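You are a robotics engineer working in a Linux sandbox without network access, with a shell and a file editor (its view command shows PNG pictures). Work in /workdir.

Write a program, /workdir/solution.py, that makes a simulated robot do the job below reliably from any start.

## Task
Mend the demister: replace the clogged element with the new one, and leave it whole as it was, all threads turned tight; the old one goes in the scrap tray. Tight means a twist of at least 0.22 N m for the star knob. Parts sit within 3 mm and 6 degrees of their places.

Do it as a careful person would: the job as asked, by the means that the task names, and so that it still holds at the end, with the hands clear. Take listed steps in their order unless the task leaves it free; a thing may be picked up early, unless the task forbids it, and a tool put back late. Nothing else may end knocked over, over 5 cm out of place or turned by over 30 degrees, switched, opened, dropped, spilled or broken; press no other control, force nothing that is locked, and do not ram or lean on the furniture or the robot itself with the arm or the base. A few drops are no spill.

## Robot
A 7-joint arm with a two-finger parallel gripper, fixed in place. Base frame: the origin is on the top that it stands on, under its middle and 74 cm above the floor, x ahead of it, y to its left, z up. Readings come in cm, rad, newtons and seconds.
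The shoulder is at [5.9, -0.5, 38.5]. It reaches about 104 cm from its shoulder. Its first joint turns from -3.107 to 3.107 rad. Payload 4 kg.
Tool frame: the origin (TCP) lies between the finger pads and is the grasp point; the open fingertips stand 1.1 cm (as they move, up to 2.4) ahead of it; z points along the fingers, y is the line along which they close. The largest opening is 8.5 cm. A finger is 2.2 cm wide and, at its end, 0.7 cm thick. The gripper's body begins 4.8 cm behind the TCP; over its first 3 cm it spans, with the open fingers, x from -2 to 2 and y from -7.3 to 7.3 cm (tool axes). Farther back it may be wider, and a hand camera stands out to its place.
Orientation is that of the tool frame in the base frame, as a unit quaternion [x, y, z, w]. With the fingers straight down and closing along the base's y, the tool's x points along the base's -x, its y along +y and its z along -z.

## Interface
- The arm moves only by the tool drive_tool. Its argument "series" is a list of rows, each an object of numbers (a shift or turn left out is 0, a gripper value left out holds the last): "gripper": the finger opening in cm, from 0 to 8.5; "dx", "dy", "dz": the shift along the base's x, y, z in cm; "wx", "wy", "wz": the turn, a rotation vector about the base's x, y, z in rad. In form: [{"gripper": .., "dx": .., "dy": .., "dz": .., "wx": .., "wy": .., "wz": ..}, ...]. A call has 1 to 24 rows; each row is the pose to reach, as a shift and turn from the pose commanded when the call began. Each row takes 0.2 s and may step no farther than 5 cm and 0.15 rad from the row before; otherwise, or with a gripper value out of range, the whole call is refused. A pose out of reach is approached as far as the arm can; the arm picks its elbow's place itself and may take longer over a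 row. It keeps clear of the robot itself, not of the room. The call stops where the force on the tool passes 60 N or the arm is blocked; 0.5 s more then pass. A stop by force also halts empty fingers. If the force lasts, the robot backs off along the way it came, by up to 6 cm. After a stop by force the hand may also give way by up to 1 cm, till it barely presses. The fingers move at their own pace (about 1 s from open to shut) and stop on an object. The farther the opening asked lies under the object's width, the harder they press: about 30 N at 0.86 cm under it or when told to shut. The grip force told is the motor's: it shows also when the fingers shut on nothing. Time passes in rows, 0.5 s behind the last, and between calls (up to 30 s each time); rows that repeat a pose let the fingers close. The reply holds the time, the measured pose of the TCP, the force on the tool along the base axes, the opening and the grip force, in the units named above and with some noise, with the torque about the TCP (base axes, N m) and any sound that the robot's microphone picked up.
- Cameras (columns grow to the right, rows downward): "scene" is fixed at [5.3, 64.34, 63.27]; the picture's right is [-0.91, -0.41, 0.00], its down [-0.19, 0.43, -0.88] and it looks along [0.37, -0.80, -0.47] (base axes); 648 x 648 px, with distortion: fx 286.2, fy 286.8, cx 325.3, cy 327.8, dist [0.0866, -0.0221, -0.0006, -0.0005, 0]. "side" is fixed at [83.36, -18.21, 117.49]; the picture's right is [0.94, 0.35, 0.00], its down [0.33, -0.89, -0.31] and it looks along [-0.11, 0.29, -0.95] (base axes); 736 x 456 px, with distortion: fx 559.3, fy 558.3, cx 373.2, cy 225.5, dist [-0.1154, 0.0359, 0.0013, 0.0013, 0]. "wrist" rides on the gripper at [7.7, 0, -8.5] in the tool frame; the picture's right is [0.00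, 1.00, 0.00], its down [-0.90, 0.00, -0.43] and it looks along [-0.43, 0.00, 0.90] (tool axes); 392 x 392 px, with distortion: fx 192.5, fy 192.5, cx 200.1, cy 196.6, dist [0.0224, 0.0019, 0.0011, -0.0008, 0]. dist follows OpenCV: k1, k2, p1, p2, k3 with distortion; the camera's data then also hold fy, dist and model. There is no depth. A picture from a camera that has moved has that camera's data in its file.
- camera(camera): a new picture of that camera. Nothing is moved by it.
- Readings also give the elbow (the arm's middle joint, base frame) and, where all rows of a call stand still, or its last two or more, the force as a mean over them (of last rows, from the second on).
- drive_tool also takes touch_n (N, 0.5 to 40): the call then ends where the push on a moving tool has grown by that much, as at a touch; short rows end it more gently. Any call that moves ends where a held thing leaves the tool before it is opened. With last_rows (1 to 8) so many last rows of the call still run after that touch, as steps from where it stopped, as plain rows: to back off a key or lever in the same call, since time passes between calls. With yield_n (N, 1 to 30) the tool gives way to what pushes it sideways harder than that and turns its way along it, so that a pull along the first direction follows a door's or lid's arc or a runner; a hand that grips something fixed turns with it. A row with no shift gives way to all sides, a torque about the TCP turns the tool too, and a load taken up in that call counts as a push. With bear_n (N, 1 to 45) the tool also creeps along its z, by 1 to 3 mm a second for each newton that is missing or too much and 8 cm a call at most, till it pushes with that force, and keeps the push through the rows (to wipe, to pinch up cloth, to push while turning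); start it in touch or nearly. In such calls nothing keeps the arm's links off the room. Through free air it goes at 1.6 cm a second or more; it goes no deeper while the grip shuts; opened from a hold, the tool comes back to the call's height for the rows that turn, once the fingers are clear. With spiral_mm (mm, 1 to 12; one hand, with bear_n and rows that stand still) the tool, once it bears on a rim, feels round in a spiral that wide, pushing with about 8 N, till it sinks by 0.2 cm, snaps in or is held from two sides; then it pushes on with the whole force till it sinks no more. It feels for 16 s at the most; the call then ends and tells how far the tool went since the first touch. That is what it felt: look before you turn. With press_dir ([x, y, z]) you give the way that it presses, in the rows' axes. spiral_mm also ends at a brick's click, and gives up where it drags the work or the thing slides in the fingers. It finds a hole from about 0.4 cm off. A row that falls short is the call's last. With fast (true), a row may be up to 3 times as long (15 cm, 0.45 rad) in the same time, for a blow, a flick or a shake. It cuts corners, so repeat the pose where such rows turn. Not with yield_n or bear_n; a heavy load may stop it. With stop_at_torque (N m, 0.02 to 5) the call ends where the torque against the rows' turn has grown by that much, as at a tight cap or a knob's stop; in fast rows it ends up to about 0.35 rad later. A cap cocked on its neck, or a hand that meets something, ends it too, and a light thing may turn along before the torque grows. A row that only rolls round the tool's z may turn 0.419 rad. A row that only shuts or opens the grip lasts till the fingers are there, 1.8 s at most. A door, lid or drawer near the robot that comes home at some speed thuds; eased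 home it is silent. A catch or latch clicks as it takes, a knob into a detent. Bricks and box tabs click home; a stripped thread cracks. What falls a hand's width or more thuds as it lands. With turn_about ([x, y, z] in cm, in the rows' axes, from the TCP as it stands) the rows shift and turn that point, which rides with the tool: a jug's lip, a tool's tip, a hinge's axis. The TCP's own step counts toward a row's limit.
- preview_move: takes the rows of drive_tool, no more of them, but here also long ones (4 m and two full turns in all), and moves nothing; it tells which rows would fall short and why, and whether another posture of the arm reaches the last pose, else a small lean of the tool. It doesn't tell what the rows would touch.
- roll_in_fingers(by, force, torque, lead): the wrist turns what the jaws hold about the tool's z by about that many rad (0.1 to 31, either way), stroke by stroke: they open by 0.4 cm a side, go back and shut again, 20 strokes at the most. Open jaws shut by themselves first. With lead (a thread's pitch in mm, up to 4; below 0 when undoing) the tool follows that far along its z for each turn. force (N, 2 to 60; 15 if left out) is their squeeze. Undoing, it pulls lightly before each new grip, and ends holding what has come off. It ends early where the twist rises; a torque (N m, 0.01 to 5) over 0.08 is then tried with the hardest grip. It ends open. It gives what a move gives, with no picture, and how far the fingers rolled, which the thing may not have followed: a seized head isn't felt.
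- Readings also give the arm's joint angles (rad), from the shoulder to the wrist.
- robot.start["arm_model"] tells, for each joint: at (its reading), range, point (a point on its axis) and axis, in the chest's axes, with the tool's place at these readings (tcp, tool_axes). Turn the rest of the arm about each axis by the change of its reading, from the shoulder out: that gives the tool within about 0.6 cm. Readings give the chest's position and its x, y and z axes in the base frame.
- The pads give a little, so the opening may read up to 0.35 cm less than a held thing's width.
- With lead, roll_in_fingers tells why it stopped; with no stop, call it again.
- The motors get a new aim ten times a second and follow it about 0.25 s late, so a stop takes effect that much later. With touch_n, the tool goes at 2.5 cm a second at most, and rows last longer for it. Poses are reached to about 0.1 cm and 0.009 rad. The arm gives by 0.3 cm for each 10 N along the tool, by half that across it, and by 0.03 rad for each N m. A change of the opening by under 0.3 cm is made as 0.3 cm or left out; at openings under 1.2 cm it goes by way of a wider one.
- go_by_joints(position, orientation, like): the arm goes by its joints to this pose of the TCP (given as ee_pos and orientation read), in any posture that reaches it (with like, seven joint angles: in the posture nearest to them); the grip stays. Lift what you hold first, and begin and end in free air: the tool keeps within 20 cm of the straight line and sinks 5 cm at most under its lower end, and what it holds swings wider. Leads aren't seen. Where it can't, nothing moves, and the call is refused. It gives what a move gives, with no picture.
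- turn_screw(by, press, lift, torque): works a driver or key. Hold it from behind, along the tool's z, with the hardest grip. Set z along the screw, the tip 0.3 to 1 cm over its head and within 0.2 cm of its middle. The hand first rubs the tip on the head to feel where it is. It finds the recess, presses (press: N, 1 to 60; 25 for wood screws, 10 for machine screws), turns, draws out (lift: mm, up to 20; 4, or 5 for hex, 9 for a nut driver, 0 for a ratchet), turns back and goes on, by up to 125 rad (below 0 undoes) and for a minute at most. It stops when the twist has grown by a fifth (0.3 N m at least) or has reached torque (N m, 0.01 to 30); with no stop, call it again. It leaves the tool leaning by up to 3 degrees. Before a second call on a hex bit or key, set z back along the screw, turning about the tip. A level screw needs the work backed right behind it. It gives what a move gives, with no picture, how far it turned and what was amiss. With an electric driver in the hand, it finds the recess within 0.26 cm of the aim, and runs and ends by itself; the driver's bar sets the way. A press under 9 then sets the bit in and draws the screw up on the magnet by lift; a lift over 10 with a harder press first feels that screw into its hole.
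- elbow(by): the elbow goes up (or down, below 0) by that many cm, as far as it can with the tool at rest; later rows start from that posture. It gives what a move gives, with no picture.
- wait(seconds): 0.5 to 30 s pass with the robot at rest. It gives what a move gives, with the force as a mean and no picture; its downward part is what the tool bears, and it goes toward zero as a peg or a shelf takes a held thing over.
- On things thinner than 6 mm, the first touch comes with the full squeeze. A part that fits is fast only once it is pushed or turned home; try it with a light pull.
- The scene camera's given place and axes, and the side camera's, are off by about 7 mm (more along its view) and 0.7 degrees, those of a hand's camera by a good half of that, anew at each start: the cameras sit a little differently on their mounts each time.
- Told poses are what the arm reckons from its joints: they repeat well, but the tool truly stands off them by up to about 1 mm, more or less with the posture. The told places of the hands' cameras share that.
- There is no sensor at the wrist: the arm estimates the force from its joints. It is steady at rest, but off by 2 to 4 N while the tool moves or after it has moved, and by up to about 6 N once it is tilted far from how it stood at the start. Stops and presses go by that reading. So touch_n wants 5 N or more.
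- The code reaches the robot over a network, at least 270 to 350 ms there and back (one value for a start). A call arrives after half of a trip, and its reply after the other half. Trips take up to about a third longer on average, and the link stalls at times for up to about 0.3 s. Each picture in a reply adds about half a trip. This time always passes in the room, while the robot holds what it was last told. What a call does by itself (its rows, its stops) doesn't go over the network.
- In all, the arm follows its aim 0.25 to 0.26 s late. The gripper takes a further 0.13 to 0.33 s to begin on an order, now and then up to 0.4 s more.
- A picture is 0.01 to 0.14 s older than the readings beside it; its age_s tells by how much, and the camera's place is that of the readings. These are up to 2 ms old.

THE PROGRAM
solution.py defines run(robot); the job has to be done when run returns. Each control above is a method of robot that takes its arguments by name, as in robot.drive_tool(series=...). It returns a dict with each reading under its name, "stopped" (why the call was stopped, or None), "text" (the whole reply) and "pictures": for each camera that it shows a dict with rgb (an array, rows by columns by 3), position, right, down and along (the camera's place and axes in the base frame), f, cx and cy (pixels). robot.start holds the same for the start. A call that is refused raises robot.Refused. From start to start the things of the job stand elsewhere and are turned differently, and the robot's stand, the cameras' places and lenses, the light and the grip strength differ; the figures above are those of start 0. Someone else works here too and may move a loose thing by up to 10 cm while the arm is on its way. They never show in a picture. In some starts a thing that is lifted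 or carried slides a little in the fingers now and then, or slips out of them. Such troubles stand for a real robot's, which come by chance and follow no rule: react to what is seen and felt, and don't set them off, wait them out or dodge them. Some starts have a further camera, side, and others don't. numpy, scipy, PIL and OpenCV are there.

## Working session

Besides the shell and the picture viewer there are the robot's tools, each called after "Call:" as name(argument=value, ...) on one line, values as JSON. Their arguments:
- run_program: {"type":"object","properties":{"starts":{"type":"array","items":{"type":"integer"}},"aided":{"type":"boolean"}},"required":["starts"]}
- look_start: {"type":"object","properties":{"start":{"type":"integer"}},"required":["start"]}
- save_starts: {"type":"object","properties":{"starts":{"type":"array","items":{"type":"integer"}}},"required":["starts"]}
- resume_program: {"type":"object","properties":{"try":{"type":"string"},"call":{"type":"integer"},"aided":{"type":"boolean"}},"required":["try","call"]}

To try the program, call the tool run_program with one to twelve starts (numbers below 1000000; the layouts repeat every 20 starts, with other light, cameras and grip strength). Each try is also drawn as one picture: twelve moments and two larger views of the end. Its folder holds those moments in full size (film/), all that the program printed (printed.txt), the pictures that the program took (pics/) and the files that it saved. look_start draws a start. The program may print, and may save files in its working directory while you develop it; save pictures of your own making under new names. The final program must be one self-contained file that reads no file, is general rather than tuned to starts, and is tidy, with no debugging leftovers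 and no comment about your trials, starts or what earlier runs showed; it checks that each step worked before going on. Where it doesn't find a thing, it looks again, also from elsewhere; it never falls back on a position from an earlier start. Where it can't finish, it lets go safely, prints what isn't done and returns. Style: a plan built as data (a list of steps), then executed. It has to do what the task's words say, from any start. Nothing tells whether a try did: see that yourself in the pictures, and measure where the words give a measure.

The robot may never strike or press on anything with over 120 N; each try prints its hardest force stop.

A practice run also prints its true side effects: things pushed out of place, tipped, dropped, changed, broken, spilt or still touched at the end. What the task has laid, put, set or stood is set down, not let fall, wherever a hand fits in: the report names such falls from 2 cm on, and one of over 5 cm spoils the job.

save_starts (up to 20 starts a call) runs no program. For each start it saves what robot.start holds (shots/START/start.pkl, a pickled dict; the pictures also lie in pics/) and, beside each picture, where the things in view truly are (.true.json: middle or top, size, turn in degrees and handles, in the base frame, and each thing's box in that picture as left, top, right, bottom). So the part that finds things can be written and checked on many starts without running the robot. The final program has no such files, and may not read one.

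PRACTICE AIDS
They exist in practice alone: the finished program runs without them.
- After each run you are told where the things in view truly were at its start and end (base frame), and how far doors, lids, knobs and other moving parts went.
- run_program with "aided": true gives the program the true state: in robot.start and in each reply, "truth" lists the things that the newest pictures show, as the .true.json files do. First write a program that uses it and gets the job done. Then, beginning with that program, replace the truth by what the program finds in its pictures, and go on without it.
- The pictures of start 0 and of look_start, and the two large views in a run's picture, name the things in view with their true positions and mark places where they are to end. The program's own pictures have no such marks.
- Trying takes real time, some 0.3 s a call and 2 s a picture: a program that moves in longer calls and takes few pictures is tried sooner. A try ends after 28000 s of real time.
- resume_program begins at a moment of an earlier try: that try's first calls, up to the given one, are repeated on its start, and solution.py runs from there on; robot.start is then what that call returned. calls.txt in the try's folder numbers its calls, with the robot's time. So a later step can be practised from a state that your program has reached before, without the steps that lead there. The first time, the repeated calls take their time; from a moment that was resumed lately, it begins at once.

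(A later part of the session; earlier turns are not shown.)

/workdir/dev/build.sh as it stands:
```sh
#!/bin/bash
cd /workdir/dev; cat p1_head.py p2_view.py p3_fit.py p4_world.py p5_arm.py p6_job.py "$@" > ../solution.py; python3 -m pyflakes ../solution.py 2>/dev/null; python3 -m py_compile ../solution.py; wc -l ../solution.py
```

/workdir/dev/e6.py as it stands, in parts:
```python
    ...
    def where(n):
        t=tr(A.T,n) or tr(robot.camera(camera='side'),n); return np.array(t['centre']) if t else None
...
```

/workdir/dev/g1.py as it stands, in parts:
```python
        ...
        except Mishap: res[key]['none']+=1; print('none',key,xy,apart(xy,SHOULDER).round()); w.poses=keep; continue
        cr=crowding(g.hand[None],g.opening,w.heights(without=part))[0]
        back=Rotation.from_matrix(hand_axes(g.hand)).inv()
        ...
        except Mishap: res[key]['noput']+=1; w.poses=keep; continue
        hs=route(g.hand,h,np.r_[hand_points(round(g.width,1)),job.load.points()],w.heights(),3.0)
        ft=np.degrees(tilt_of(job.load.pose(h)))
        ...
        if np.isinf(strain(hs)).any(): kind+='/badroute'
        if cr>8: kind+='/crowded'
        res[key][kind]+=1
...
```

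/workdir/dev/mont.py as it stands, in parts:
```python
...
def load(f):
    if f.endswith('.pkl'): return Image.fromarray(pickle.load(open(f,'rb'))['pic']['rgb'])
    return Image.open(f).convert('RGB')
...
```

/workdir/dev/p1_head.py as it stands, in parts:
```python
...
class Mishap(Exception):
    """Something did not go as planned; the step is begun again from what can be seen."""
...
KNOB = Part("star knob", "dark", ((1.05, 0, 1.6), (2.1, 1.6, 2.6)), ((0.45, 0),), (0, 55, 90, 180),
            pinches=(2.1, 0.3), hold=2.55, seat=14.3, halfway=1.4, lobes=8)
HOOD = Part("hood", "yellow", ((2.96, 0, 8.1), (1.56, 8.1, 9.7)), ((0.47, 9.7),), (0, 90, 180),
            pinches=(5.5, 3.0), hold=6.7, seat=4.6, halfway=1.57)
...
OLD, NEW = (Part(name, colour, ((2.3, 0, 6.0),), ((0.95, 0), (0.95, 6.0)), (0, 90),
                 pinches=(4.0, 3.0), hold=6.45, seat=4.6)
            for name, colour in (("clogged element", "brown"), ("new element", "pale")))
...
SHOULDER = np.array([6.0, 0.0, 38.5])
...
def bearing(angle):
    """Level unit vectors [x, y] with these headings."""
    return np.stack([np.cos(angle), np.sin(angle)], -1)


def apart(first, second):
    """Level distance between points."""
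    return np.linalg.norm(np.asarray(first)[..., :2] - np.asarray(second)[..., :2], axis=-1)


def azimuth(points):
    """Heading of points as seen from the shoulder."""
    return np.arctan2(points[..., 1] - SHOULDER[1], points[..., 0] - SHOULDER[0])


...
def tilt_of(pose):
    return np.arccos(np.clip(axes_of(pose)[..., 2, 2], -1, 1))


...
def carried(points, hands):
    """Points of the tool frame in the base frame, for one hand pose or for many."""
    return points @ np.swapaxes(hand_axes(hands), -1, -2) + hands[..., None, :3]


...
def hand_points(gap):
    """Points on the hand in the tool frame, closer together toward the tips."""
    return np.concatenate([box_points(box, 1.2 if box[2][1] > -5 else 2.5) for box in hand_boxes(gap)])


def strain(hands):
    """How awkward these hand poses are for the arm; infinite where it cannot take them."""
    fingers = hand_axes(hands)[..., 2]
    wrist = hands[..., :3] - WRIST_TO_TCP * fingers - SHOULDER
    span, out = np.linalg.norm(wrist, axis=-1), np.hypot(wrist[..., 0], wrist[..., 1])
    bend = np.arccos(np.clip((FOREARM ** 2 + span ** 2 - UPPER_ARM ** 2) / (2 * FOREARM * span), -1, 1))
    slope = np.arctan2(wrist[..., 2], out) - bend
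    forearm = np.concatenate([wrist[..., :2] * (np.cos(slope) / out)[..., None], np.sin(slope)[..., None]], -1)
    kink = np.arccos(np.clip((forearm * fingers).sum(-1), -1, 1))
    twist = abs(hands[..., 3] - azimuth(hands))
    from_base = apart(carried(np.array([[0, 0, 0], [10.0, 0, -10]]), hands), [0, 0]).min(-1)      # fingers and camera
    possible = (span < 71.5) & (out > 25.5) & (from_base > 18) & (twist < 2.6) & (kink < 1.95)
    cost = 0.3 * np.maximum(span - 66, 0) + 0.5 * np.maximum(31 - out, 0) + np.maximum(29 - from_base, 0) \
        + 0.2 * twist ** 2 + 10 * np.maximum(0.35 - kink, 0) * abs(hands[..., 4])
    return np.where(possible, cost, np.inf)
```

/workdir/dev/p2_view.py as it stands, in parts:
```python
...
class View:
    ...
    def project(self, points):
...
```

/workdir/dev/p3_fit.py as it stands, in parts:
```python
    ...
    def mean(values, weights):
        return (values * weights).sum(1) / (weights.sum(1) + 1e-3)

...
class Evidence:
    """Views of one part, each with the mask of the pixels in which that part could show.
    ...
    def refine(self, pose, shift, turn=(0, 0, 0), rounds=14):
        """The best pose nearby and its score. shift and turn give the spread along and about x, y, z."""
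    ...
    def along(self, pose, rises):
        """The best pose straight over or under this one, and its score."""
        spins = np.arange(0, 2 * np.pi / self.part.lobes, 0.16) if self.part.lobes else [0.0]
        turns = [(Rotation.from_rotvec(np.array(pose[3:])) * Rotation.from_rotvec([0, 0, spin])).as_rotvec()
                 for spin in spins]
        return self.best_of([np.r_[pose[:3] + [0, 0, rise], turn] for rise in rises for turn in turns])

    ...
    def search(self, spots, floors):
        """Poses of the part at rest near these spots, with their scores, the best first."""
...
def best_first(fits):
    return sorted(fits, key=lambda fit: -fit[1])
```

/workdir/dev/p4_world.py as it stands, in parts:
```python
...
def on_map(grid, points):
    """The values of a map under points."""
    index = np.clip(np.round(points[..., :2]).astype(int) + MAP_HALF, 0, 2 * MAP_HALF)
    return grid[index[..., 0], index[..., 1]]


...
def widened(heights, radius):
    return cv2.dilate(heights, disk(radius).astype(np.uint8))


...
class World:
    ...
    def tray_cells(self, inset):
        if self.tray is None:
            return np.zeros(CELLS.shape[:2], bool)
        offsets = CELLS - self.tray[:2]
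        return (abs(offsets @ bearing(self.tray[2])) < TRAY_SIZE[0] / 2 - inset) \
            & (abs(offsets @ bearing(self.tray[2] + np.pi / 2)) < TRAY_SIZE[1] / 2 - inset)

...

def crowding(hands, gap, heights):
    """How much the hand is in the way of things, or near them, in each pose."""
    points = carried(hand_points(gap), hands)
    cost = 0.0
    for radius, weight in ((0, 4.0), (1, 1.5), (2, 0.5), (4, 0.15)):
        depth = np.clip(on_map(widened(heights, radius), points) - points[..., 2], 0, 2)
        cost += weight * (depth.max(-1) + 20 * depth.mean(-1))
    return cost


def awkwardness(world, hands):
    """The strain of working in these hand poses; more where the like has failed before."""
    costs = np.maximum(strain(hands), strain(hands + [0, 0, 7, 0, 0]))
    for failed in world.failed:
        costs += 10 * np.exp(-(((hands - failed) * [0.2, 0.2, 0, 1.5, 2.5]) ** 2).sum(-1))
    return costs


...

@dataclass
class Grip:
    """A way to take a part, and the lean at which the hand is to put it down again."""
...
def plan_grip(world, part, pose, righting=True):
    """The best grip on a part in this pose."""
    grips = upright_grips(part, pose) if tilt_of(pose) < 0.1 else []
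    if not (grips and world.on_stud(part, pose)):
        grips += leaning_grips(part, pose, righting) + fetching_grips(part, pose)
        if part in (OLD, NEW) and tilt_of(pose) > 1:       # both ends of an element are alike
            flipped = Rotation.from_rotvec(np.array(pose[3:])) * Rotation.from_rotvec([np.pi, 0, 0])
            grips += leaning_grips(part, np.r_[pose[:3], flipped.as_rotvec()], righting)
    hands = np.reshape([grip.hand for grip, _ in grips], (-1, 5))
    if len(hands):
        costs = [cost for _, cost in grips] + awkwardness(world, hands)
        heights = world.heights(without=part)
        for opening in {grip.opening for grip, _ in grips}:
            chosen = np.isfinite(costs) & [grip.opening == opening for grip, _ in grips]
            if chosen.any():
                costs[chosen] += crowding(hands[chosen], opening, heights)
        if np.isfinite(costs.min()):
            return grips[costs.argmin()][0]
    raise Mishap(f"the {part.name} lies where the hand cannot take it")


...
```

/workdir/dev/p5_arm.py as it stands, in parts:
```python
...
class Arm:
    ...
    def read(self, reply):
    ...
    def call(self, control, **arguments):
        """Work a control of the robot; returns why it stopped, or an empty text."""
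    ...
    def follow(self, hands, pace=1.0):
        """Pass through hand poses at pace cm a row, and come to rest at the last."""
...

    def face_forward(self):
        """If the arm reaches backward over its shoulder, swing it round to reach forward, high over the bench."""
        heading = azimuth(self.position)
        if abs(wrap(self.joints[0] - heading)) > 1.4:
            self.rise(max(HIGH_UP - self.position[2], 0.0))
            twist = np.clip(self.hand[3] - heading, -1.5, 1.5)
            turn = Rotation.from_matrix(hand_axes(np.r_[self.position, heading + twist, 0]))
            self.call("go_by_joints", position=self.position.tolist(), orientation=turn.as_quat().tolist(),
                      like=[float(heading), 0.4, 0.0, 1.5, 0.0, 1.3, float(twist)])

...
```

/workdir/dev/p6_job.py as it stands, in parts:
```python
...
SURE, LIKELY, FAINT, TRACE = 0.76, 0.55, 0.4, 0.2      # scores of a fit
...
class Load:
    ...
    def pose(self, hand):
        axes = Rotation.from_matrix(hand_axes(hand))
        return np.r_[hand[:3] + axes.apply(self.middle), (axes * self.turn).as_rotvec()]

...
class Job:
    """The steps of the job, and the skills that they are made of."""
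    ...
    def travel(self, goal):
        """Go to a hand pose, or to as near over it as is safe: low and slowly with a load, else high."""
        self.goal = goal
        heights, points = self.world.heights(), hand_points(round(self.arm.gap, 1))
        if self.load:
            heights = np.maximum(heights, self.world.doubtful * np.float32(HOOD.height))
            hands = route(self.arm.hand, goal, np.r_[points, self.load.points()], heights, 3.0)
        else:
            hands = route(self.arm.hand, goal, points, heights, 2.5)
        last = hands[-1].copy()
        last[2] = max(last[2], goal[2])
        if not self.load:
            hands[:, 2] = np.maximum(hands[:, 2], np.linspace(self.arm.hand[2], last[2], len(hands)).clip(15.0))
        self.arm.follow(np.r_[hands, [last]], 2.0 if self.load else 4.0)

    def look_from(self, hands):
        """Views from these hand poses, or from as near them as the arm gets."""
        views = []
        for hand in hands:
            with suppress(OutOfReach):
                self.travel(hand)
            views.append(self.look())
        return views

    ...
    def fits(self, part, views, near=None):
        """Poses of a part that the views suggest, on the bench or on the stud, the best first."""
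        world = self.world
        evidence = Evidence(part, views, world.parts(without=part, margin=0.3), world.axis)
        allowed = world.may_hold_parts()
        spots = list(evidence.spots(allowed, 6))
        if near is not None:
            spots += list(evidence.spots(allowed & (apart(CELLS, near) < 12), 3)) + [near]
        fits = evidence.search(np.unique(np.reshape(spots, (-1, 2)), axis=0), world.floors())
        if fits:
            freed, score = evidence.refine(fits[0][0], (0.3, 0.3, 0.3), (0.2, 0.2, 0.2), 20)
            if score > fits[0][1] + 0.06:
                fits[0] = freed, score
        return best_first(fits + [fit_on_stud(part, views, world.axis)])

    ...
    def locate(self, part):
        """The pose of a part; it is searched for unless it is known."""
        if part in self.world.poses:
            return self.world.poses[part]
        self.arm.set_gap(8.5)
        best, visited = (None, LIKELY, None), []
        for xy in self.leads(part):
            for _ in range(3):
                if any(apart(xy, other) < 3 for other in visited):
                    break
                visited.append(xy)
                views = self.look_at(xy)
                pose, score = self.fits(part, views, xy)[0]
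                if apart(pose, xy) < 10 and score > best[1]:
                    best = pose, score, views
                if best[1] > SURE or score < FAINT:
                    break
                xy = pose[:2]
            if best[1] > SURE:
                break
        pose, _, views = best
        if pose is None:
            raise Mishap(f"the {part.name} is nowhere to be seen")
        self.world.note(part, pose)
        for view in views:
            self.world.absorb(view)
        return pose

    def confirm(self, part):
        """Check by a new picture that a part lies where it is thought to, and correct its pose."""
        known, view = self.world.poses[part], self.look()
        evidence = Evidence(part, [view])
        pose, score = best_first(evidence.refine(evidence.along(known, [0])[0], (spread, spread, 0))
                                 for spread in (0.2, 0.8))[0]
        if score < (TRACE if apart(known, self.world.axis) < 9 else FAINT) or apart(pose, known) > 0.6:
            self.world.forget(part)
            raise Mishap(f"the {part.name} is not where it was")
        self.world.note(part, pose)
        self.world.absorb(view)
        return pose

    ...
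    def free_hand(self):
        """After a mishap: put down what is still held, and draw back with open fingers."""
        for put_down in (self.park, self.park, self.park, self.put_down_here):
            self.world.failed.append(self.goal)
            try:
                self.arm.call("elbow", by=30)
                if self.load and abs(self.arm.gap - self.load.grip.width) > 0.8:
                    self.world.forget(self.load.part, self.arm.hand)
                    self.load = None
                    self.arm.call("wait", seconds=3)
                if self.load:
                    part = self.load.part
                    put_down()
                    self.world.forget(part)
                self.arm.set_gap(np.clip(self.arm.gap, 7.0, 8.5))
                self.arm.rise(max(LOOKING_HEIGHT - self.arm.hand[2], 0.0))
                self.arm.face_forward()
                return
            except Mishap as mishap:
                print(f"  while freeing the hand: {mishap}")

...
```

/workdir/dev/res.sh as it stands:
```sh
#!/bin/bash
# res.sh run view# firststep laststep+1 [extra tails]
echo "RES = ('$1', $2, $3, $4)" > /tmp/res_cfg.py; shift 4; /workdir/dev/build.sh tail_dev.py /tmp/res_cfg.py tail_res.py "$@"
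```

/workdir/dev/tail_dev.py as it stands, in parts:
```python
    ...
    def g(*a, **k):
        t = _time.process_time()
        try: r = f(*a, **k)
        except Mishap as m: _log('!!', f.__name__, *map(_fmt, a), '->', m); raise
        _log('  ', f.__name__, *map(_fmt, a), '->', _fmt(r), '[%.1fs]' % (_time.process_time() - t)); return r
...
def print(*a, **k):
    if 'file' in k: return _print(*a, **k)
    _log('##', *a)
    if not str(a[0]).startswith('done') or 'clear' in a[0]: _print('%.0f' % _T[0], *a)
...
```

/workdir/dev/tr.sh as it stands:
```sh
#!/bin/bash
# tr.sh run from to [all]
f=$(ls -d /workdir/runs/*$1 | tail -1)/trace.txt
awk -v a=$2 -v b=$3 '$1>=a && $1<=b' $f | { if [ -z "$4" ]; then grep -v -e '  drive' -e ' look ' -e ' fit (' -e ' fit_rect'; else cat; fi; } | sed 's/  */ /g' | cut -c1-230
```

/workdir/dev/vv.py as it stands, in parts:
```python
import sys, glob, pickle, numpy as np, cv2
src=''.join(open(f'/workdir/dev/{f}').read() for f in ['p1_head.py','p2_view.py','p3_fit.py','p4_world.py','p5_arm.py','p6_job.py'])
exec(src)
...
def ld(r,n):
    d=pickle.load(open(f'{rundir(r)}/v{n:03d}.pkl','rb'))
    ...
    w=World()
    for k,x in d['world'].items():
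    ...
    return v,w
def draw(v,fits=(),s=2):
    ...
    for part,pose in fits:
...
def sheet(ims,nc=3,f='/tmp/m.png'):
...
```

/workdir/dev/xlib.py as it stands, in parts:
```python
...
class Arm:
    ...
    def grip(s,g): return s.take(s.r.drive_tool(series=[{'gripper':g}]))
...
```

View /tmp/m.png

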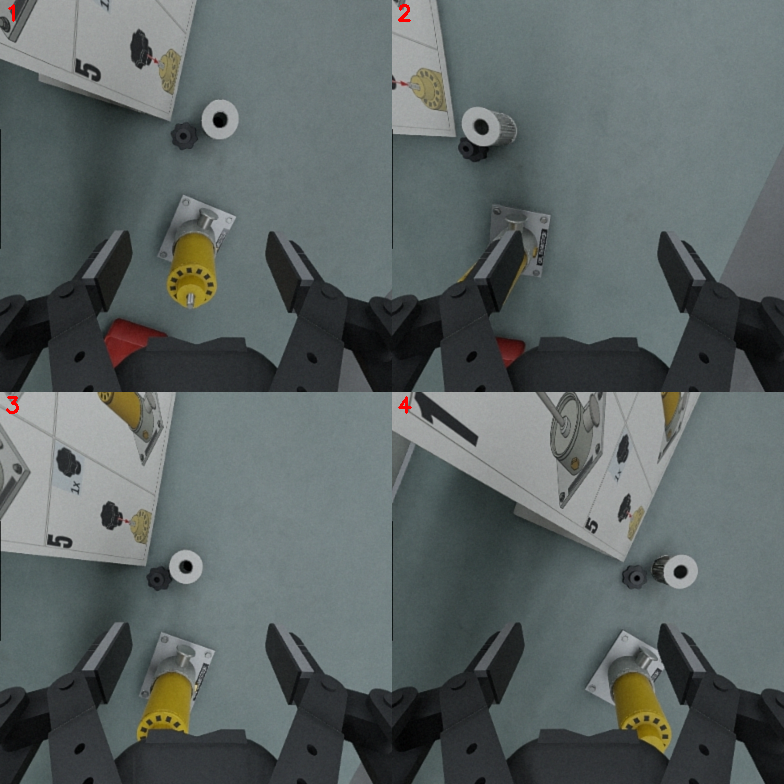

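```bash
cd /workdir/dev; python3 - <<'E'
def sub(f,a,b,n=1):
    s=open(f).read(); assert s.count(a)>=1,(f,a); open(f,'w').write(s.replace(a,b,n))
def between(f,a,b,new):
    s=open(f).read(); i=s.index(a); j=s.index(b,i); open(f,'w').write(s[:i]+new+s[j:])
between('p1_head.py','    possible = (span','    return np.where(possible','''    possible = (span < 73) & (out > 25.5) & (from_base > 18) & (twist < 2.6) & (kink < 1.95)
    cost = 0.3 * np.maximum(span - 66, 0) + 6 * np.maximum(span - 71, 0) \\
        + 0.5 * np.maximum(31 - out, 0) + np.maximum(29 - from_base, 0) \\
        + 0.2 * twist ** 2 + 10 * np.maximum(0.35 - kink, 0) * abs(hands[..., 4])
''')
between('p4_world.py','def crowding(','@dataclass\nclass Grip','''def difficulty(world, hands, gap, heights):
    """The cost of coming down to these hand poses: by the arm's strain, by things in the way, by past failures."""
    points = carried(hand_points(gap), hands)
    depths = {radius: on_map(widened(heights, radius), points) - points[..., 2] for radius in (0, 1, 2, 4)}
    above = hands + np.maximum(depths[4].max(-1) + 3, 7)[:, None] * [0, 0, 1, 0, 0]
    costs = np.maximum(strain(hands), np.minimum(strain(above), 60))
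    for depth, weight in zip(depths.values(), (4.0, 1.5, 0.5, 0.15)):
        costs += weight * (depth.max(-1).clip(0, 2) + 20 * depth.clip(0, 2).mean(-1))
    for failed in world.failed:
        costs += 10 * np.exp(-(((hands - failed) * [0.2, 0.2, 0, 1.5, 2.5]) ** 2).sum(-1))
    return costs


def route(start, goal, points, heights, low):
    """Hand poses from over start to goal, or to as near over it as keeps these tool points clear of everything.

    A low route skims over what is in its way; any other stays at about the height of its ends.
    """
    ends = np.array([[apart(hand, SHOULDER), azimuth(hand), hand[3] - azimuth(hand), hand[4]] for hand in (start, goal)])
    count = int(max(abs(ends[1] - ends[0]) @ [1, ends[:, 0].max(), 10, 15] / 1.5, 1)) + 1
    shares, leaning = np.linspace(0, 1, count), abs(ends[:, 3]).max() > 0.1
    bulges = (0, -6, 6, -12, 12) if count > 8 and leaning or apart(start, goal) > 10 else (0,)
    timings = (shares, shares ** 3, 1 - (1 - shares) ** 3) if leaning else (shares,)
    skyline, routes = widened(heights, 3) + (3.0 if low else 2.5), []
    for bulge, turned in product(bulges, timings):
        reach, heading, twist, lean = (ends[0] + np.c_[shares, shares, turned, turned] * (ends[1] - ends[0])).T
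        hands = np.c_[SHOULDER[:2] + (reach + bulge * np.sin(np.pi * shares))[:, None] * bearing(heading),
                      np.zeros(count), heading + twist, lean]
        swept = carried(points, hands)
        least = ndimage.maximum_filter1d((on_map(skyline, swept) - swept[..., 2]).max(1), 3)
        least = np.minimum(np.maximum.accumulate(least), np.maximum.accumulate(least[::-1])[::-1])
        last = np.r_[goal[:2], max(least[-1], goal[2]), goal[3:]]
        hands[:, 2] = least if low else np.maximum(least, np.linspace(start[2], last[2], count).clip(15.0))
        cost = least.mean() + 0.3 * abs(bulge) + 3 * np.minimum(strain(hands), 40).mean()
        routes.append((np.r_[hands, [last]], -cost))
    return best_first(routes)[0][0]


''')
between('p4_world.py','    hands = np.reshape([grip.hand','    raise Mishap(f"the {part.name} lies','''    grips = [(grip, cost) for grip, cost in grips if np.isfinite(strain(grip.hand))]
    heights, rated = world.heights(without=part), []
    for opening in {grip.opening for grip, _ in grips}:
        alike, costs = zip(*((grip, cost) for grip, cost in grips if grip.opening == opening))
        rated += zip(alike, -difficulty(world, np.array([grip.hand for grip in alike]), opening, heights) - costs)
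    if rated:
        return best_first(rated)[0][0]
''')
between('p6_job.py','        heights, points = self.world.heights(), hand_points','    def look_from','''        heights, points = self.world.heights(), hand_points(round(self.arm.gap, 1))
        if self.load:
            heights = np.maximum(heights, self.world.doubtful * np.float32(HOOD.height))
            points = np.r_[points, self.load.points()]
        self.arm.follow(route(self.arm.hand, goal, points, heights, low=bool(self.load)), 2.0 if self.load else 4.0)

''')
sub('p6_job.py','''awkwardness(self.world, hands) \\
            + crowding(hands, load.grip.opening, self.world.heights()) \\''','''difficulty(self.world, hands, load.grip.opening, self.world.heights()) \\''')
between('p6_job.py','                pose, score = self.fits(part, views, xy)[0]','            if best[1] > SURE:\n                break\n        pose','''                fits = self.fits(part, views, xy)
                best = best_first([best] + [(pose, score, views) for pose, score in fits if apart(pose, xy) < 10])[0]
                if best[1] > SURE or fits[0][1] < FAINT:
                    break
                xy = fits[0][0][:2]
''')
sub('p6_job.py','''                self.arm.call("elbow", by=30)
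''','''                self.arm.relax()
''')
sub('p5_arm.py','''    def face_forward(''','''    def relax(self):
        """Get the joints away from their ends: draw in a stretched arm, and raise the elbow."""
        if self.joints[3] < 0.4:
            self.follow(self.hand - np.r_[4 * bearing(azimuth(self.position)), 0, 0, 0])
        self.call("elbow", by=30)

    def face_forward(''')
sub('g1.py',"cr=crowding(g.hand[None]","cr=difficulty(w,g.hand[None]")
sub('g1.py',"w.heights(),3.0)","w.heights(),True)")
sub('g1.py',"if cr>8:","if cr>15:")
E
OMP_NUM_THREADS=1 python3 g1.py 0 30 | grep -v -e '^(.*) to[0-9]* \[' ; ./res.sh 013_start58 19 4 5
```

```text
('new element', 90) to180/crowded [30. 16.] r 29.0 [30.15 16.21  2.85  0.94  0.43] w 4.6 fl -1.14 cr 17.7 [39.55 42.31  3.25 -0.61 -1.14]
('star knob', 55) to0/crowded [81. 26.] r 79.0 [80.07 26.03  2.66 -0.03 -0.43] w 4.2 fl 0.52 cr 30.6 [57.84 35.29  2.67  2.09  0.52]
('baffle disc', 133) to70/crowded [ 41. -54.] r 64.0 [ 40.97 -53.47   2.92  -1.52  -0.09] w 4.56 fl -1.19 cr 18.3 [ 36.09 -48.41   2.62  -1.63  -1.19]
('star knob', 55) to0/badroute [ 4. 25.] r 25.0 [ 4.3  24.66  3.21 -0.85 -0.17] w 4.2 fl -1.13 cr 12.7 [ 7.92 39.51  2.59  3.65 -1.13]
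('baffle disc', 133) to70/crowded [ 32. -63.] r 68.0 [ 31.61 -63.21   2.43   0.49   0.  ] w 4.56 fl -1.10 cr 17.7 [ 34.01 -51.51   2.49  -0.46  -1.1 ]
('star knob', 90) to0/crowded [50.  1.] r 44.0 [49.83 -0.07  2.7  -1.73  0.43] w 4.2 fl -1.14 cr 16.3 [51.58  5.43  2.38 -0.79 -1.14]
none ('hood', 90) [ 11. -83.] 83.0
('baffle disc', 133) to70/crowded [ 45. -54.] r 67.0 [ 44.65 -53.59   2.92  -0.86  -0.09] w 4.56 fl -1.19 cr 19.4 [ 36.09 -48.41   2.62  -1.63  -1.19]
('new element', 90) to180/crowded [ 30. -71.] r 75.0 [ 30.22 -70.68   2.76  -2.19  -0.7 ] w 4.6 fl 0.87 cr 20.5 [ 35.34 -51.69   3.39   0.74   0.87]
('star knob', 55) to0/crowded [83. 32.] r 83.0 [81.96 32.28  2.57 -0.26 -0.7 ] w 4.2 fl 0.26 cr 18.7 [68.08  7.85  2.74 -1.07  0.26]
('star knob', 90) to0/crowded [57.  0.] r 51.0 [57.06 -1.08  2.7  -1.52  0.43] w 4.2 fl -1.14 cr 19.7 [57.46  7.27  2.38 -0.47 -1.14]
('star knob', 0) {'upright': 24, 'to0': 6}
('star knob', 55) {'to0': 22, 'to0/crowded': 2, 'to0/badroute': 1, 'to50': 4, 'to60': 1}
('star knob', 90) {'to0': 19, 'to90': 9, 'to0/crowded': 2}
('star knob', 180) {'to80': 29, 'to180': 1}
('hood', 0) {'to0': 5, 'upright': 25}
('hood', 90) {'to0': 28, 'to90': 1, 'none': 1}
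('hood', 180) {'to90': 30}
('baffle disc', 0) {'to0': 5, 'upright': 25}
('baffle disc', 133) {'to130': 8, 'to70': 19, 'to70/crowded': 3}
('baffle disc', 180) {'to70': 30}
('new element', 0) {'upright': 23, 'to0': 7}
('new element', 90) {'to180': 14, 'to90': 1, 'to180/crowded': 2, 'to0': 13}
207.03173565864563
1552 ../solution.py
```

Call:
resume_program(try="013_start58", call=50)

```text
start 58: the program ran to its end; ended at 652 s after 142 calls; force stops 0; side effects: none; picture: runs/020_start58/film.png
truly, at the start (base frame, cm): element middle [78.9, 28.4, 3.0], turned 97.0 degrees; filter hood middle [60.0, 24.0, 9.5], turned 0.0 degrees; star knob middle [60.0, 24.0, 15.7], turned 0.0 degrees; scrap tray top [29.0, 26.0, 0.4], turned 0.0 degrees; scrap tray middle [29.0, 26.0, 2.0], turned 0.0 degrees
truly, at the end (base frame, cm): element middle [80.3, 26.7, 3.0], turned 97.0 degrees; filter hood middle [60.0, 24.0, 9.5], turned 0.0 degrees; star knob middle [54.0, 40.1, 1.4], turned -29.0 degrees; scrap tray top [29.0, 26.0, 0.4], turned 0.0 degrees; scrap tray middle [29.0, 26.0, 2.0], turned 0.0 degrees; leaflet middle [96.7, 48.1, 13.3], turned 6.0 degrees; safety goggles middle [24.0, 61.0, 3.7], turned 12.0 degrees
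354 unscrew the star knob and set it aside: the star knob is not where it was
406 unscrew the star knob and set it aside: the star knob is not where it was
451 unscrew the star knob and set it aside: the hand met something on its way down to the star knob
498 unscrew the star knob and set it aside: the star knob is not where it was
652 ok: unscrew the star knob and set it aside
```

```bash
cd /workdir/dev; ./tr.sh 020_start58 0 700 | grep -v -e fit_on -e elbow -e '!! take'| cut -c1-190 | head -70
```

```text
 313.3 fits star knob ( ) [71.95 20. ] -> (([75.28 32.21 1.24] t180 0.81) ([75.28 32.21 1.26] t180 0.81) ([75.11 32.21 1.51] t55 0.57)) [1.9s]
 320.2 fits star knob ( ) [75.28 32.21] -> (([81.25 63.8 2.94] t98 1.05) ([79.81 67.63 2.15] t90 0.79) ([75.25 32.19 1.26] t180 0.78)) [1.8s]
 320.2 locate star knob -> [75.25 32.19 1.26] t180 [3.8s]
 320.2 plan_grip star knob [75.25 32.19 1.26] t180 -> Grip([74.18 32.53 3.61 2.84 0.7 ] tw2.39 w2.1 fl-1.05 False) [0.7s]
 331.8 confirm star knob -> [75.41 32.29 1.26] t180 [0.2s]
 353.8 !! confirm star knob -> the star knob is not where it was
 353.8 ## unscrew the star knob and set it aside: the star knob is not where it was
 372.2 fits star knob ( ) [75.41 32.29] -> (([81.18 68.11 2.26] t96 1.17) ([82.06 66.26 2.18] t90 0.85) ([75.25 32.2 1.21] t180 0.77)) [1.8s]
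 372.2 locate star knob -> [75.25 32.2 1.21] t180 [1.9s]
 372.2 plan_grip star knob [75.25 32.2 1.21] t180 -> Grip([74.18 32.54 3.56 2.84 0.7 ] tw2.39 w2.1 fl-1.05 False) [0.7s]
 384.3 confirm star knob -> [75.45 32.26 1.21] t180 [0.2s]
 406.5 !! confirm star knob -> the star knob is not where it was
 406.5 ## unscrew the star knob and set it aside: the star knob is not where it was
 424.8 fits star knob ( ) [75.45 32.26] -> (([81.15 68.24 2.16] t96 1.17) ([82.11 66.67 2.07] t90 0.85) ([75.25 32.19 1.23] t180 0.80)) [1.6s]
 424.8 locate star knob -> [75.25 32.19 1.23] t180 [1.7s]
 424.8 plan_grip star knob [75.25 32.19 1.23] t180 -> Grip([74.86 31.26 3.67 -1.96 0.61] tw-2.39 w2.1 fl-1.13 False) [0.6s]
 436.5 confirm star knob -> [75.33 32.42 1.23] t180 [0.1s]
 450.9 ## unscrew the star knob and set it aside: the hand met something on its way down to the star knob
 467.6 fits star knob ( ) [75.33 32.42] -> (([75.25 32.18 1.22] t180 0.79) ([75.26 32.19 1.23] t180 0.79) ([80.6 64.29 2.09] t90 0.78)) [1.5s]
 467.6 locate star knob -> [75.25 32.18 1.22] t180 [1.6s]
 467.6 plan_grip star knob [75.25 32.18 1.22] t180 -> Grip([74.32 32.82 3.56 2.53 0.7 ] tw2.09 w2.1 fl-1.05 False) [0.6s]
 477.4 confirm star knob -> [75.41 32.19 1.22] t180 [0.1s]
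 498.3 !! confirm star knob -> the star knob is not where it was
 498.3 ## unscrew the star knob and set it aside: the star knob is not where it was
 515.8 fits star knob ( ) [75.41 32.19] -> (([75.25 32.18 1.32] t180 0.81) ([75.25 32.18 1.3 ] t180 0.81) ([81.84 67.99 2.12] t90 0.65)) [1.9s]
 515.8 locate star knob -> [75.25 32.18 1.32] t180 [1.9s]
 515.8 plan_grip star knob [75.25 32.18 1.32] t180 -> Grip([74.35 32.63 3.76 -0.46 -0.61] tw-0.91 w2.1 fl-0.61 False) [0.8s]
 524.0 confirm star knob -> [75.4 32.24 1.32] t180 [0.2s]
 545.2 confirm star knob -> [75.31 32.21 1.32] t180 [0.2s]
 547.6 take star knob Grip([74.35 32.63 3.76 -0.46 -0.61] tw-0.91 w2.1 fl-0.61 False) -> None [0.4s]
 547.6 best_hand [[54. 40.]
 563.9 set_down [53.33 40.69 3.69 -0.81 -0.61] -> None [0.0s]
 572.7 fits star knob ( ) [54.09 40.07] -> (([54.12 40.03 1.23] t180 0.86) ([54.12 40.03 1.23] t180 0.86) ([53.92 40.07 1.53] t55 0.59)) [1.8s]
 572.7 locate star knob -> [54.12 40.03 1.23] t180 [1.8s]
 572.7 plan_grip star knob [54.12 40.03 1.23] t180 -> Grip([53.22 40.71 3.58 2.49 0.7 ] tw1.78 w2.1 fl-1.05 False) [0.8s]
 582.8 confirm star knob -> [54.53 39.62 1.23] t180 [0.2s]
 587.8 confirm star knob -> [54.83 39.28 1.23] t180 [0.2s]
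 591.6 take star knob Grip([53.22 40.71 3.58 2.49 0.7 ] tw1.78 w2.1 fl-1.05 False) -> None [0.4s]
 591.6 best_hand [..] [1.87 4.65 4.91] t78 0.00 -> [51.56 40.51 2.74 -0.21 -1.05] [0.0s]
 607.6 set_down [51.56 40.51 2.74 -0.21 -1.05] -> None [0.0s]
 616.1 fits star knob ( ) [53.94 40. ] -> (([54.15 40.05 2.01] t90 0.77) ([54.14 40.06 2.01] t90 0.77) ([54.15 40.06 2.01] t90 0.77)) [1.7s]
 616.1 locate star knob -> [54.15 40.05 2.01] t90 [1.7s]
 616.1 plan_grip star knob [54.15 40.05 2.01] t90 -> Grip([55.2 39.84 2.61 -0.19 0.43] tw-0.87 w4.2 fl-1.14 False) [0.1s]
 623.3 confirm star knob -> [53.81 40.03 2.01] t90 [0.2s]
 629.5 confirm star knob -> [53.78 40.08 2.01] t90 [0.2s]
 632.3 take star knob Grip([55.2 39.84 2.61 -0.19 0.43] tw-0.87 w4.2 fl-1.14 False) -> None [0.4s]
 632.3 best_hand [..] [1.95 4.68 4.92] t80 0.00 -> [53.48 39.95 2.4 0.09 -1.14] [0.0s]
 643.9 set_down [53.48 39.95 2.4 0.09 -1.14] -> None [0.0s]
 651.8 fits star knob ( ) [54. 40.01] -> (([54.07 40.03 1.21] t0 0.78) ([54.07 40.03 1.21] t0 0.78) ([53.8 39.59 1.7 ] t55 0.62)) [1.7s]
 651.8 locate star knob -> [54.07 40.03 1.21] t0 [1.8s]
 651.8 plan_grip star knob [54.07 40.03 1.21] t0 -> Grip([54.07 40.03 2.46 0.69 0. ] tw0.00 w4.2 fl0.00 True) [0.5s]
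 651.8 ## ok: unscrew the star knob and set it aside
```

```bash
cd /workdir/dev; ./tr.sh 020_start58 320 355 all | grep -e look -e ' fit ' -e drive| cut -c1-150;  ./tr.sh 020_start58 572 630 all | grep -e look -e ' fit ' | cut -c1-150; cat > c1.py <<'E'
exec(open('vv.py').read().split("if __name__")[0])
ims=[]
def crop(v,fits,c,s=4,h=55):
    im=draw(v,fits,s); u=(v.project(c[None,:3])[0]).astype(int); x0=max(u[0]-h,0); y0=max(u[1]-h,0)
    return im[y0*s:(y0+2*h)*s,x0*s:(x0+2*h)*s].copy()
r='020_start58'
for n in map(int,sys.argv[1:]):
    v,w=ld(r,n); v0,w0=ld(r,n if n in(5,6) else n)
    known=w.poses[KNOB]
    if n in (6,): known=ld(r,5)[1].poses[KNOB]
    ev=Evidence(KNOB,[v])
    for sp in ((0.2,0.2,0),(0.2,0.2,0.15)):
        p,s=ev.refine(ev.along(known,[0])[0],sp); print(n,sp,known[:3],p[:3],round(s,2))
    ims+=[crop(v,[(KNOB,ev.along(known,[0])[0])],known),crop(v,[(KNOB,p)],known)]
sheet(ims,4)
E
python3 c1.py 5 6 23 24
```

```text
 320.2 drive 7 [70.02 37.02 22. 0.52 -0.29] q [ 0.44 1.01 -0.22 0.88 0.23 0.99 -0.1 ] F [2.0, 0.9, 0.3] Tz 0.06 gap 8.48 G 0.0 
 320.2 look 4
 324.8 drive 1 [70.02 37.02 22.01 0.52 -0.29] q [ 0.44 1.01 -0.22 0.88 0.23 0.99 -0.1 ] F [2.1, 1.0, 0.3] Tz 0.06 gap 4.67 G 0.0 
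 330.4 drive 24 [72.59 32.07 32.67 2.74 0.65] q [ 0.55 0.92 -0.33 0.91 0.93 1.19 1.71] F [0.9, 1.0, -2.1] Tz -0.18 gap 4.67 G 0.0 
 331.8 drive 3 [74.19 32.55 32.79 2.84 0.69] q [ 0.53 0.91 -0.34 0.96 0.98 1.09 1.76] F [2.0, 0.0, -1.0] Tz -0.19 gap 4.67 G 0.1 
 331.8 look 5
 331.8 fit ([75.41 32.29 1.26] t180 0.91)
 331.8 fit ([75.41 32.3 1.26] t180 0.91)
 333.8 drive 3 [74.36 32.65 32.83 2.84 0.69] q [ 0.53 0.91 -0.34 0.95 0.98 1.09 1.77] F [1.4, -0.4, -1.1] Tz -0.12 gap 4.67 G 0.1 
 339.2 drive 23 {'touch_n': 6.0} [74.4 32.65 24.8 2.84 0.69] q [ 0.53 0.99 -0.3 1.05 1.06 0.97 1.62] F [1.0, 1.1, 0.1] Tz -0.18 gap 4.67 G 0.0 
 344.6 drive 23 {'touch_n': 6.0} [74.41 32.6 16.75 2.84 0.69] q [ 0.56 1.09 -0.24 1.09 1.13 0.85 1.48] F [0.8, 1.9, -0.9] Tz -0.3 gap 4.67 G 0.1 
 350.0 drive 23 {'touch_n': 6.0} [74.43 32.59 8.77 2.84 0.69] q [ 0.58 1.22 -0.17 1.08 1.18 0.76 1.36] F [0.5, 1.2, -0.1] Tz -0.13 gap 4.67 G 0.0 
 353.8 drive 15 {'touch_n': 6.0} [74.39 32.65 3.62 2.84 0.69] q [ 0.59 1.31 -0.15 1.04 1.23 0.73 1.29] F [0.9, 0.5, -0.1] Tz 0.05 gap 4.67 G 0.0 
 353.8 look 6
 353.8 fit ([75.99 31.87 1.26] t180 0.67)
 353.8 fit ([76.01 31.87 1.26] t180 0.67)
 572.7 look 23
 582.8 look 24
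 582.8 fit ([54.53 39.62 1.23] t180 0.89)
 582.8 fit ([54.53 39.61 1.23] t180 0.89)
 587.8 look 25
 587.8 fit ([54.75 39.37 1.23] t180 0.84)
 587.8 fit ([54.83 39.28 1.23] t180 0.84)
 613.6 look 26
 616.1 look 27
 623.3 look 28
 623.3 fit ([53.81 40.03 2.01] t90 0.84)
 623.3 fit ([53.81 40.03 2.01] t90 0.83)
 629.5 look 29
 629.5 fit ([53.78 40.08 2.01] t90 0.73)
 629.5 fit ([53.78 40.08 2.01] t90 0.73)
5 (0.2, 0.2, 0) [75.25 32.19  1.26] [75.41 32.29  1.26] 0.91
5 (0.2, 0.2, 0.15) [75.25 32.19  1.26] [75.4 32.3  1.3] 0.91
6 (0.2, 0.2, 0) [75.25 32.19  1.26] [75.89 31.89  1.26] 0.67
6 (0.2, 0.2, 0.15) [75.25 32.19  1.26] [75.09 32.14  1.45] 0.68Traceback (most recent call last):
  File "/workdir/dev/c1.py", line 9, in <module>
    known=w.poses[KNOB]
          ~~~~~~~^^^^^^
KeyError: Part(name='star knob', colour='dark', body=((1.05, 0, 1.6), (2.1, 1.6, 2.6)), bores=((0.45, 0),), rests=(0, 55, 90, 180), pinches=(2.1, 0.3), hold=2.55, seat=14.3, halfway=1.4, lobes=8)
```

View /tmp/m.png

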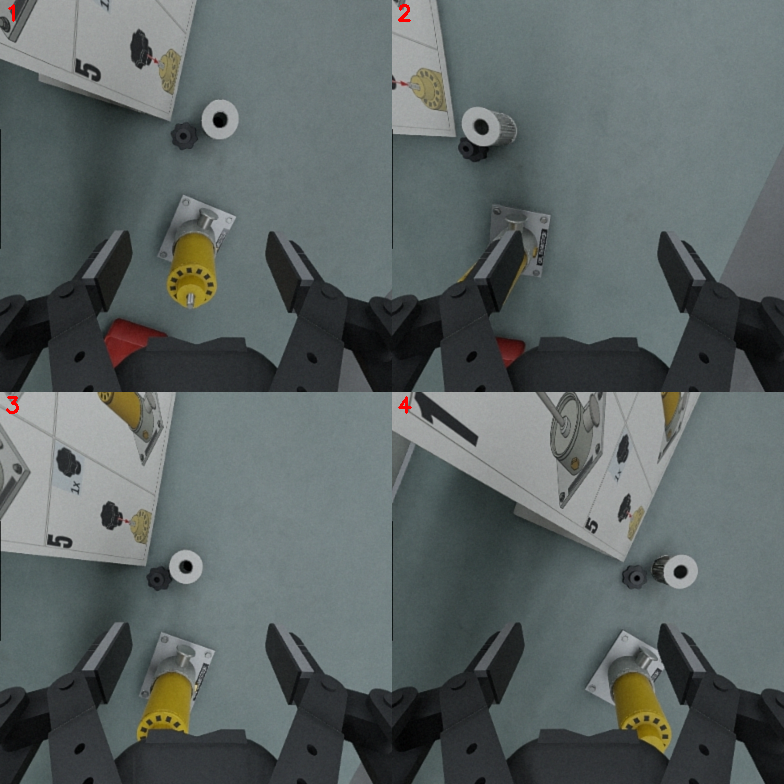

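```bash
cd /workdir/dev; python3 c1.py 6 24 25 29
```

```text
6 (0.2, 0.2, 0) [75.25 32.19  1.26] [75.89 31.89  1.26] 0.67
6 (0.2, 0.2, 0.15) [75.25 32.19  1.26] [75.09 32.14  1.45] 0.68
24 (0.2, 0.2, 0) [54.12 40.03  1.23] [54.53 39.62  1.23] 0.89
24 (0.2, 0.2, 0.15) [54.12 40.03  1.23] [54.3  39.84  1.4 ] 0.9
25 (0.2, 0.2, 0) [54.53 39.62  1.23] [54.75 39.37  1.23] 0.84
25 (0.2, 0.2, 0.15) [54.53 39.62  1.23] [54.59 39.5   1.29] 0.84
29 (0.2, 0.2, 0) [53.81 40.03  2.01] [53.78 40.08  2.01] 0.73
29 (0.2, 0.2, 0.15) [53.81 40.03  2.01] [54.   40.03  2.14] 0.77
```

View /tmp/m.png

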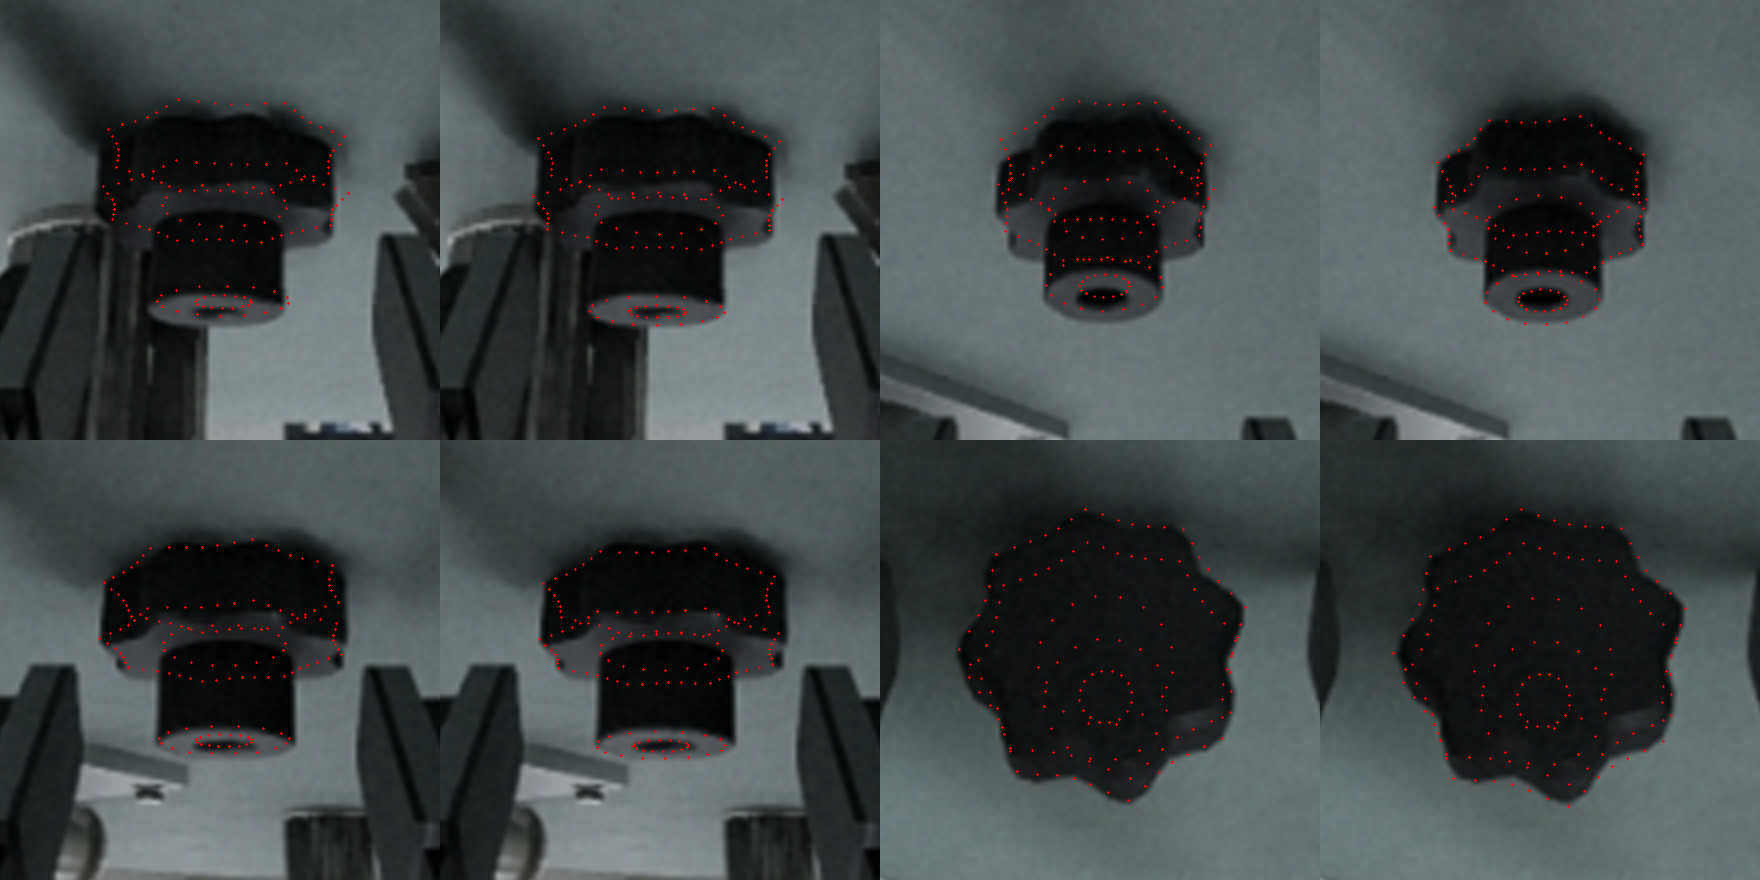

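```bash
cd /workdir/dev; python3 - <<'E'
def sub(f,a,b,n=1):
    s=open(f).read(); assert s.count(a)>=1,(f,a); open(f,'w').write(s.replace(a,b,n))
sub('p6_job.py','''                                 for spread in (0.2, 0.8))[0]
''','''                                 for spread in (0.2, 0.8))[0]
        if self.arm.hand[4] > 0.1:         # a grazing view tells little along its line of sight
            sight = (known[:3] - view.eye) / np.linalg.norm(known[:3] - view.eye)
            pose[:2] -= sight[:2] * (sight @ (pose - known)[:3])
''')
E
cat > e9.py <<'E'
exec(open('vv.py').read().split("if __name__")[0])
import re
for d in sorted(glob.glob('/workdir/runs/01[23]_*')):
    L=open(d+'/trace.txt').read().split('\n'); looks=[]; out=[]
    for l in L:
        m=re.search(r' look (\d+)',l)
        if m: looks.append(int(m.group(1)))
        if 'locate_tray' in l and len(out)<2:
            r=d.split('/')[-1]; (v1,w),(v2,w)=ld(r,looks[-2]),ld(r,looks[-1])
            job=Job.__new__(Job); job.world=w
            f=[x for x in job.fits(OLD,[v1,v2],w.tray[:2]) if on_map(w.tray_cells(0),x[0])]
            out.append('%.2f t%.0f'%(f[0][1],np.degrees(tilt_of(f[0][0]))) if f else '-')
    print(d[-11:],out)
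E
OMP_NUM_THREADS=1 python3 e9.py
```

```text
012_start22 ['0.02 t90', '0.94 t0']
012_start25 ['0.04 t90', '0.92 t0']
012_start26 ['0.09 t35', '0.99 t0']
012_start28 ['0.01 t90', '0.98 t0']
012_start30 ['0.22 t73', '0.93 t0']
012_start31 ['0.15 t90', '0.98 t0']
012_start32 ['0.03 t90', '0.97 t0']
012_start33 ['0.06 t90', '0.91 t0']
012_start34 ['0.01 t90', '0.92 t0']
012_start35 ['0.02 t90', '0.89 t0']
012_start36 ['0.07 t90', '0.96 t0']
012_start39 ['0.25 t90', '1.01 t0']
013_start40 []
013_start42 ['0.02 t90', '0.91 t0']
013_start43 ['0.01 t90', '0.96 t0']
013_start44 ['0.10 t90', '0.05 t90']
013_start45 ['0.04 t90', '0.06 t90']
013_start47 []
013_start49 []
013_start51 ['0.23 t98', '0.95 t0']
013_start57 ['0.07 t90', '0.96 t0']
013_start58 []
013_start59 ['0.27 t90', '0.22 t90']
013_start61 ['0.21 t90', '0.97 t0']
```

```bash
cd /workdir/dev; python3 - <<'E'
def sub(f,a,b,n=1):
    s=open(f).read(); assert s.count(a)>=1,(f,a); open(f,'w').write(s.replace(a,b,n))
sub('p6_job.py','''        return best_first(fits + [fit_on_stud''','''        if part is OLD:        # it stands out less from the tray than from the bench
            fits = [(pose, score + 0.15 * on_map(world.tray_cells(1.0), pose)) for pose, score in fits]
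        return best_first(fits + [fit_on_stud''')
E
./build.sh tail_dev.py tail_fault.py
```

```text
1563 ../solution.py
```

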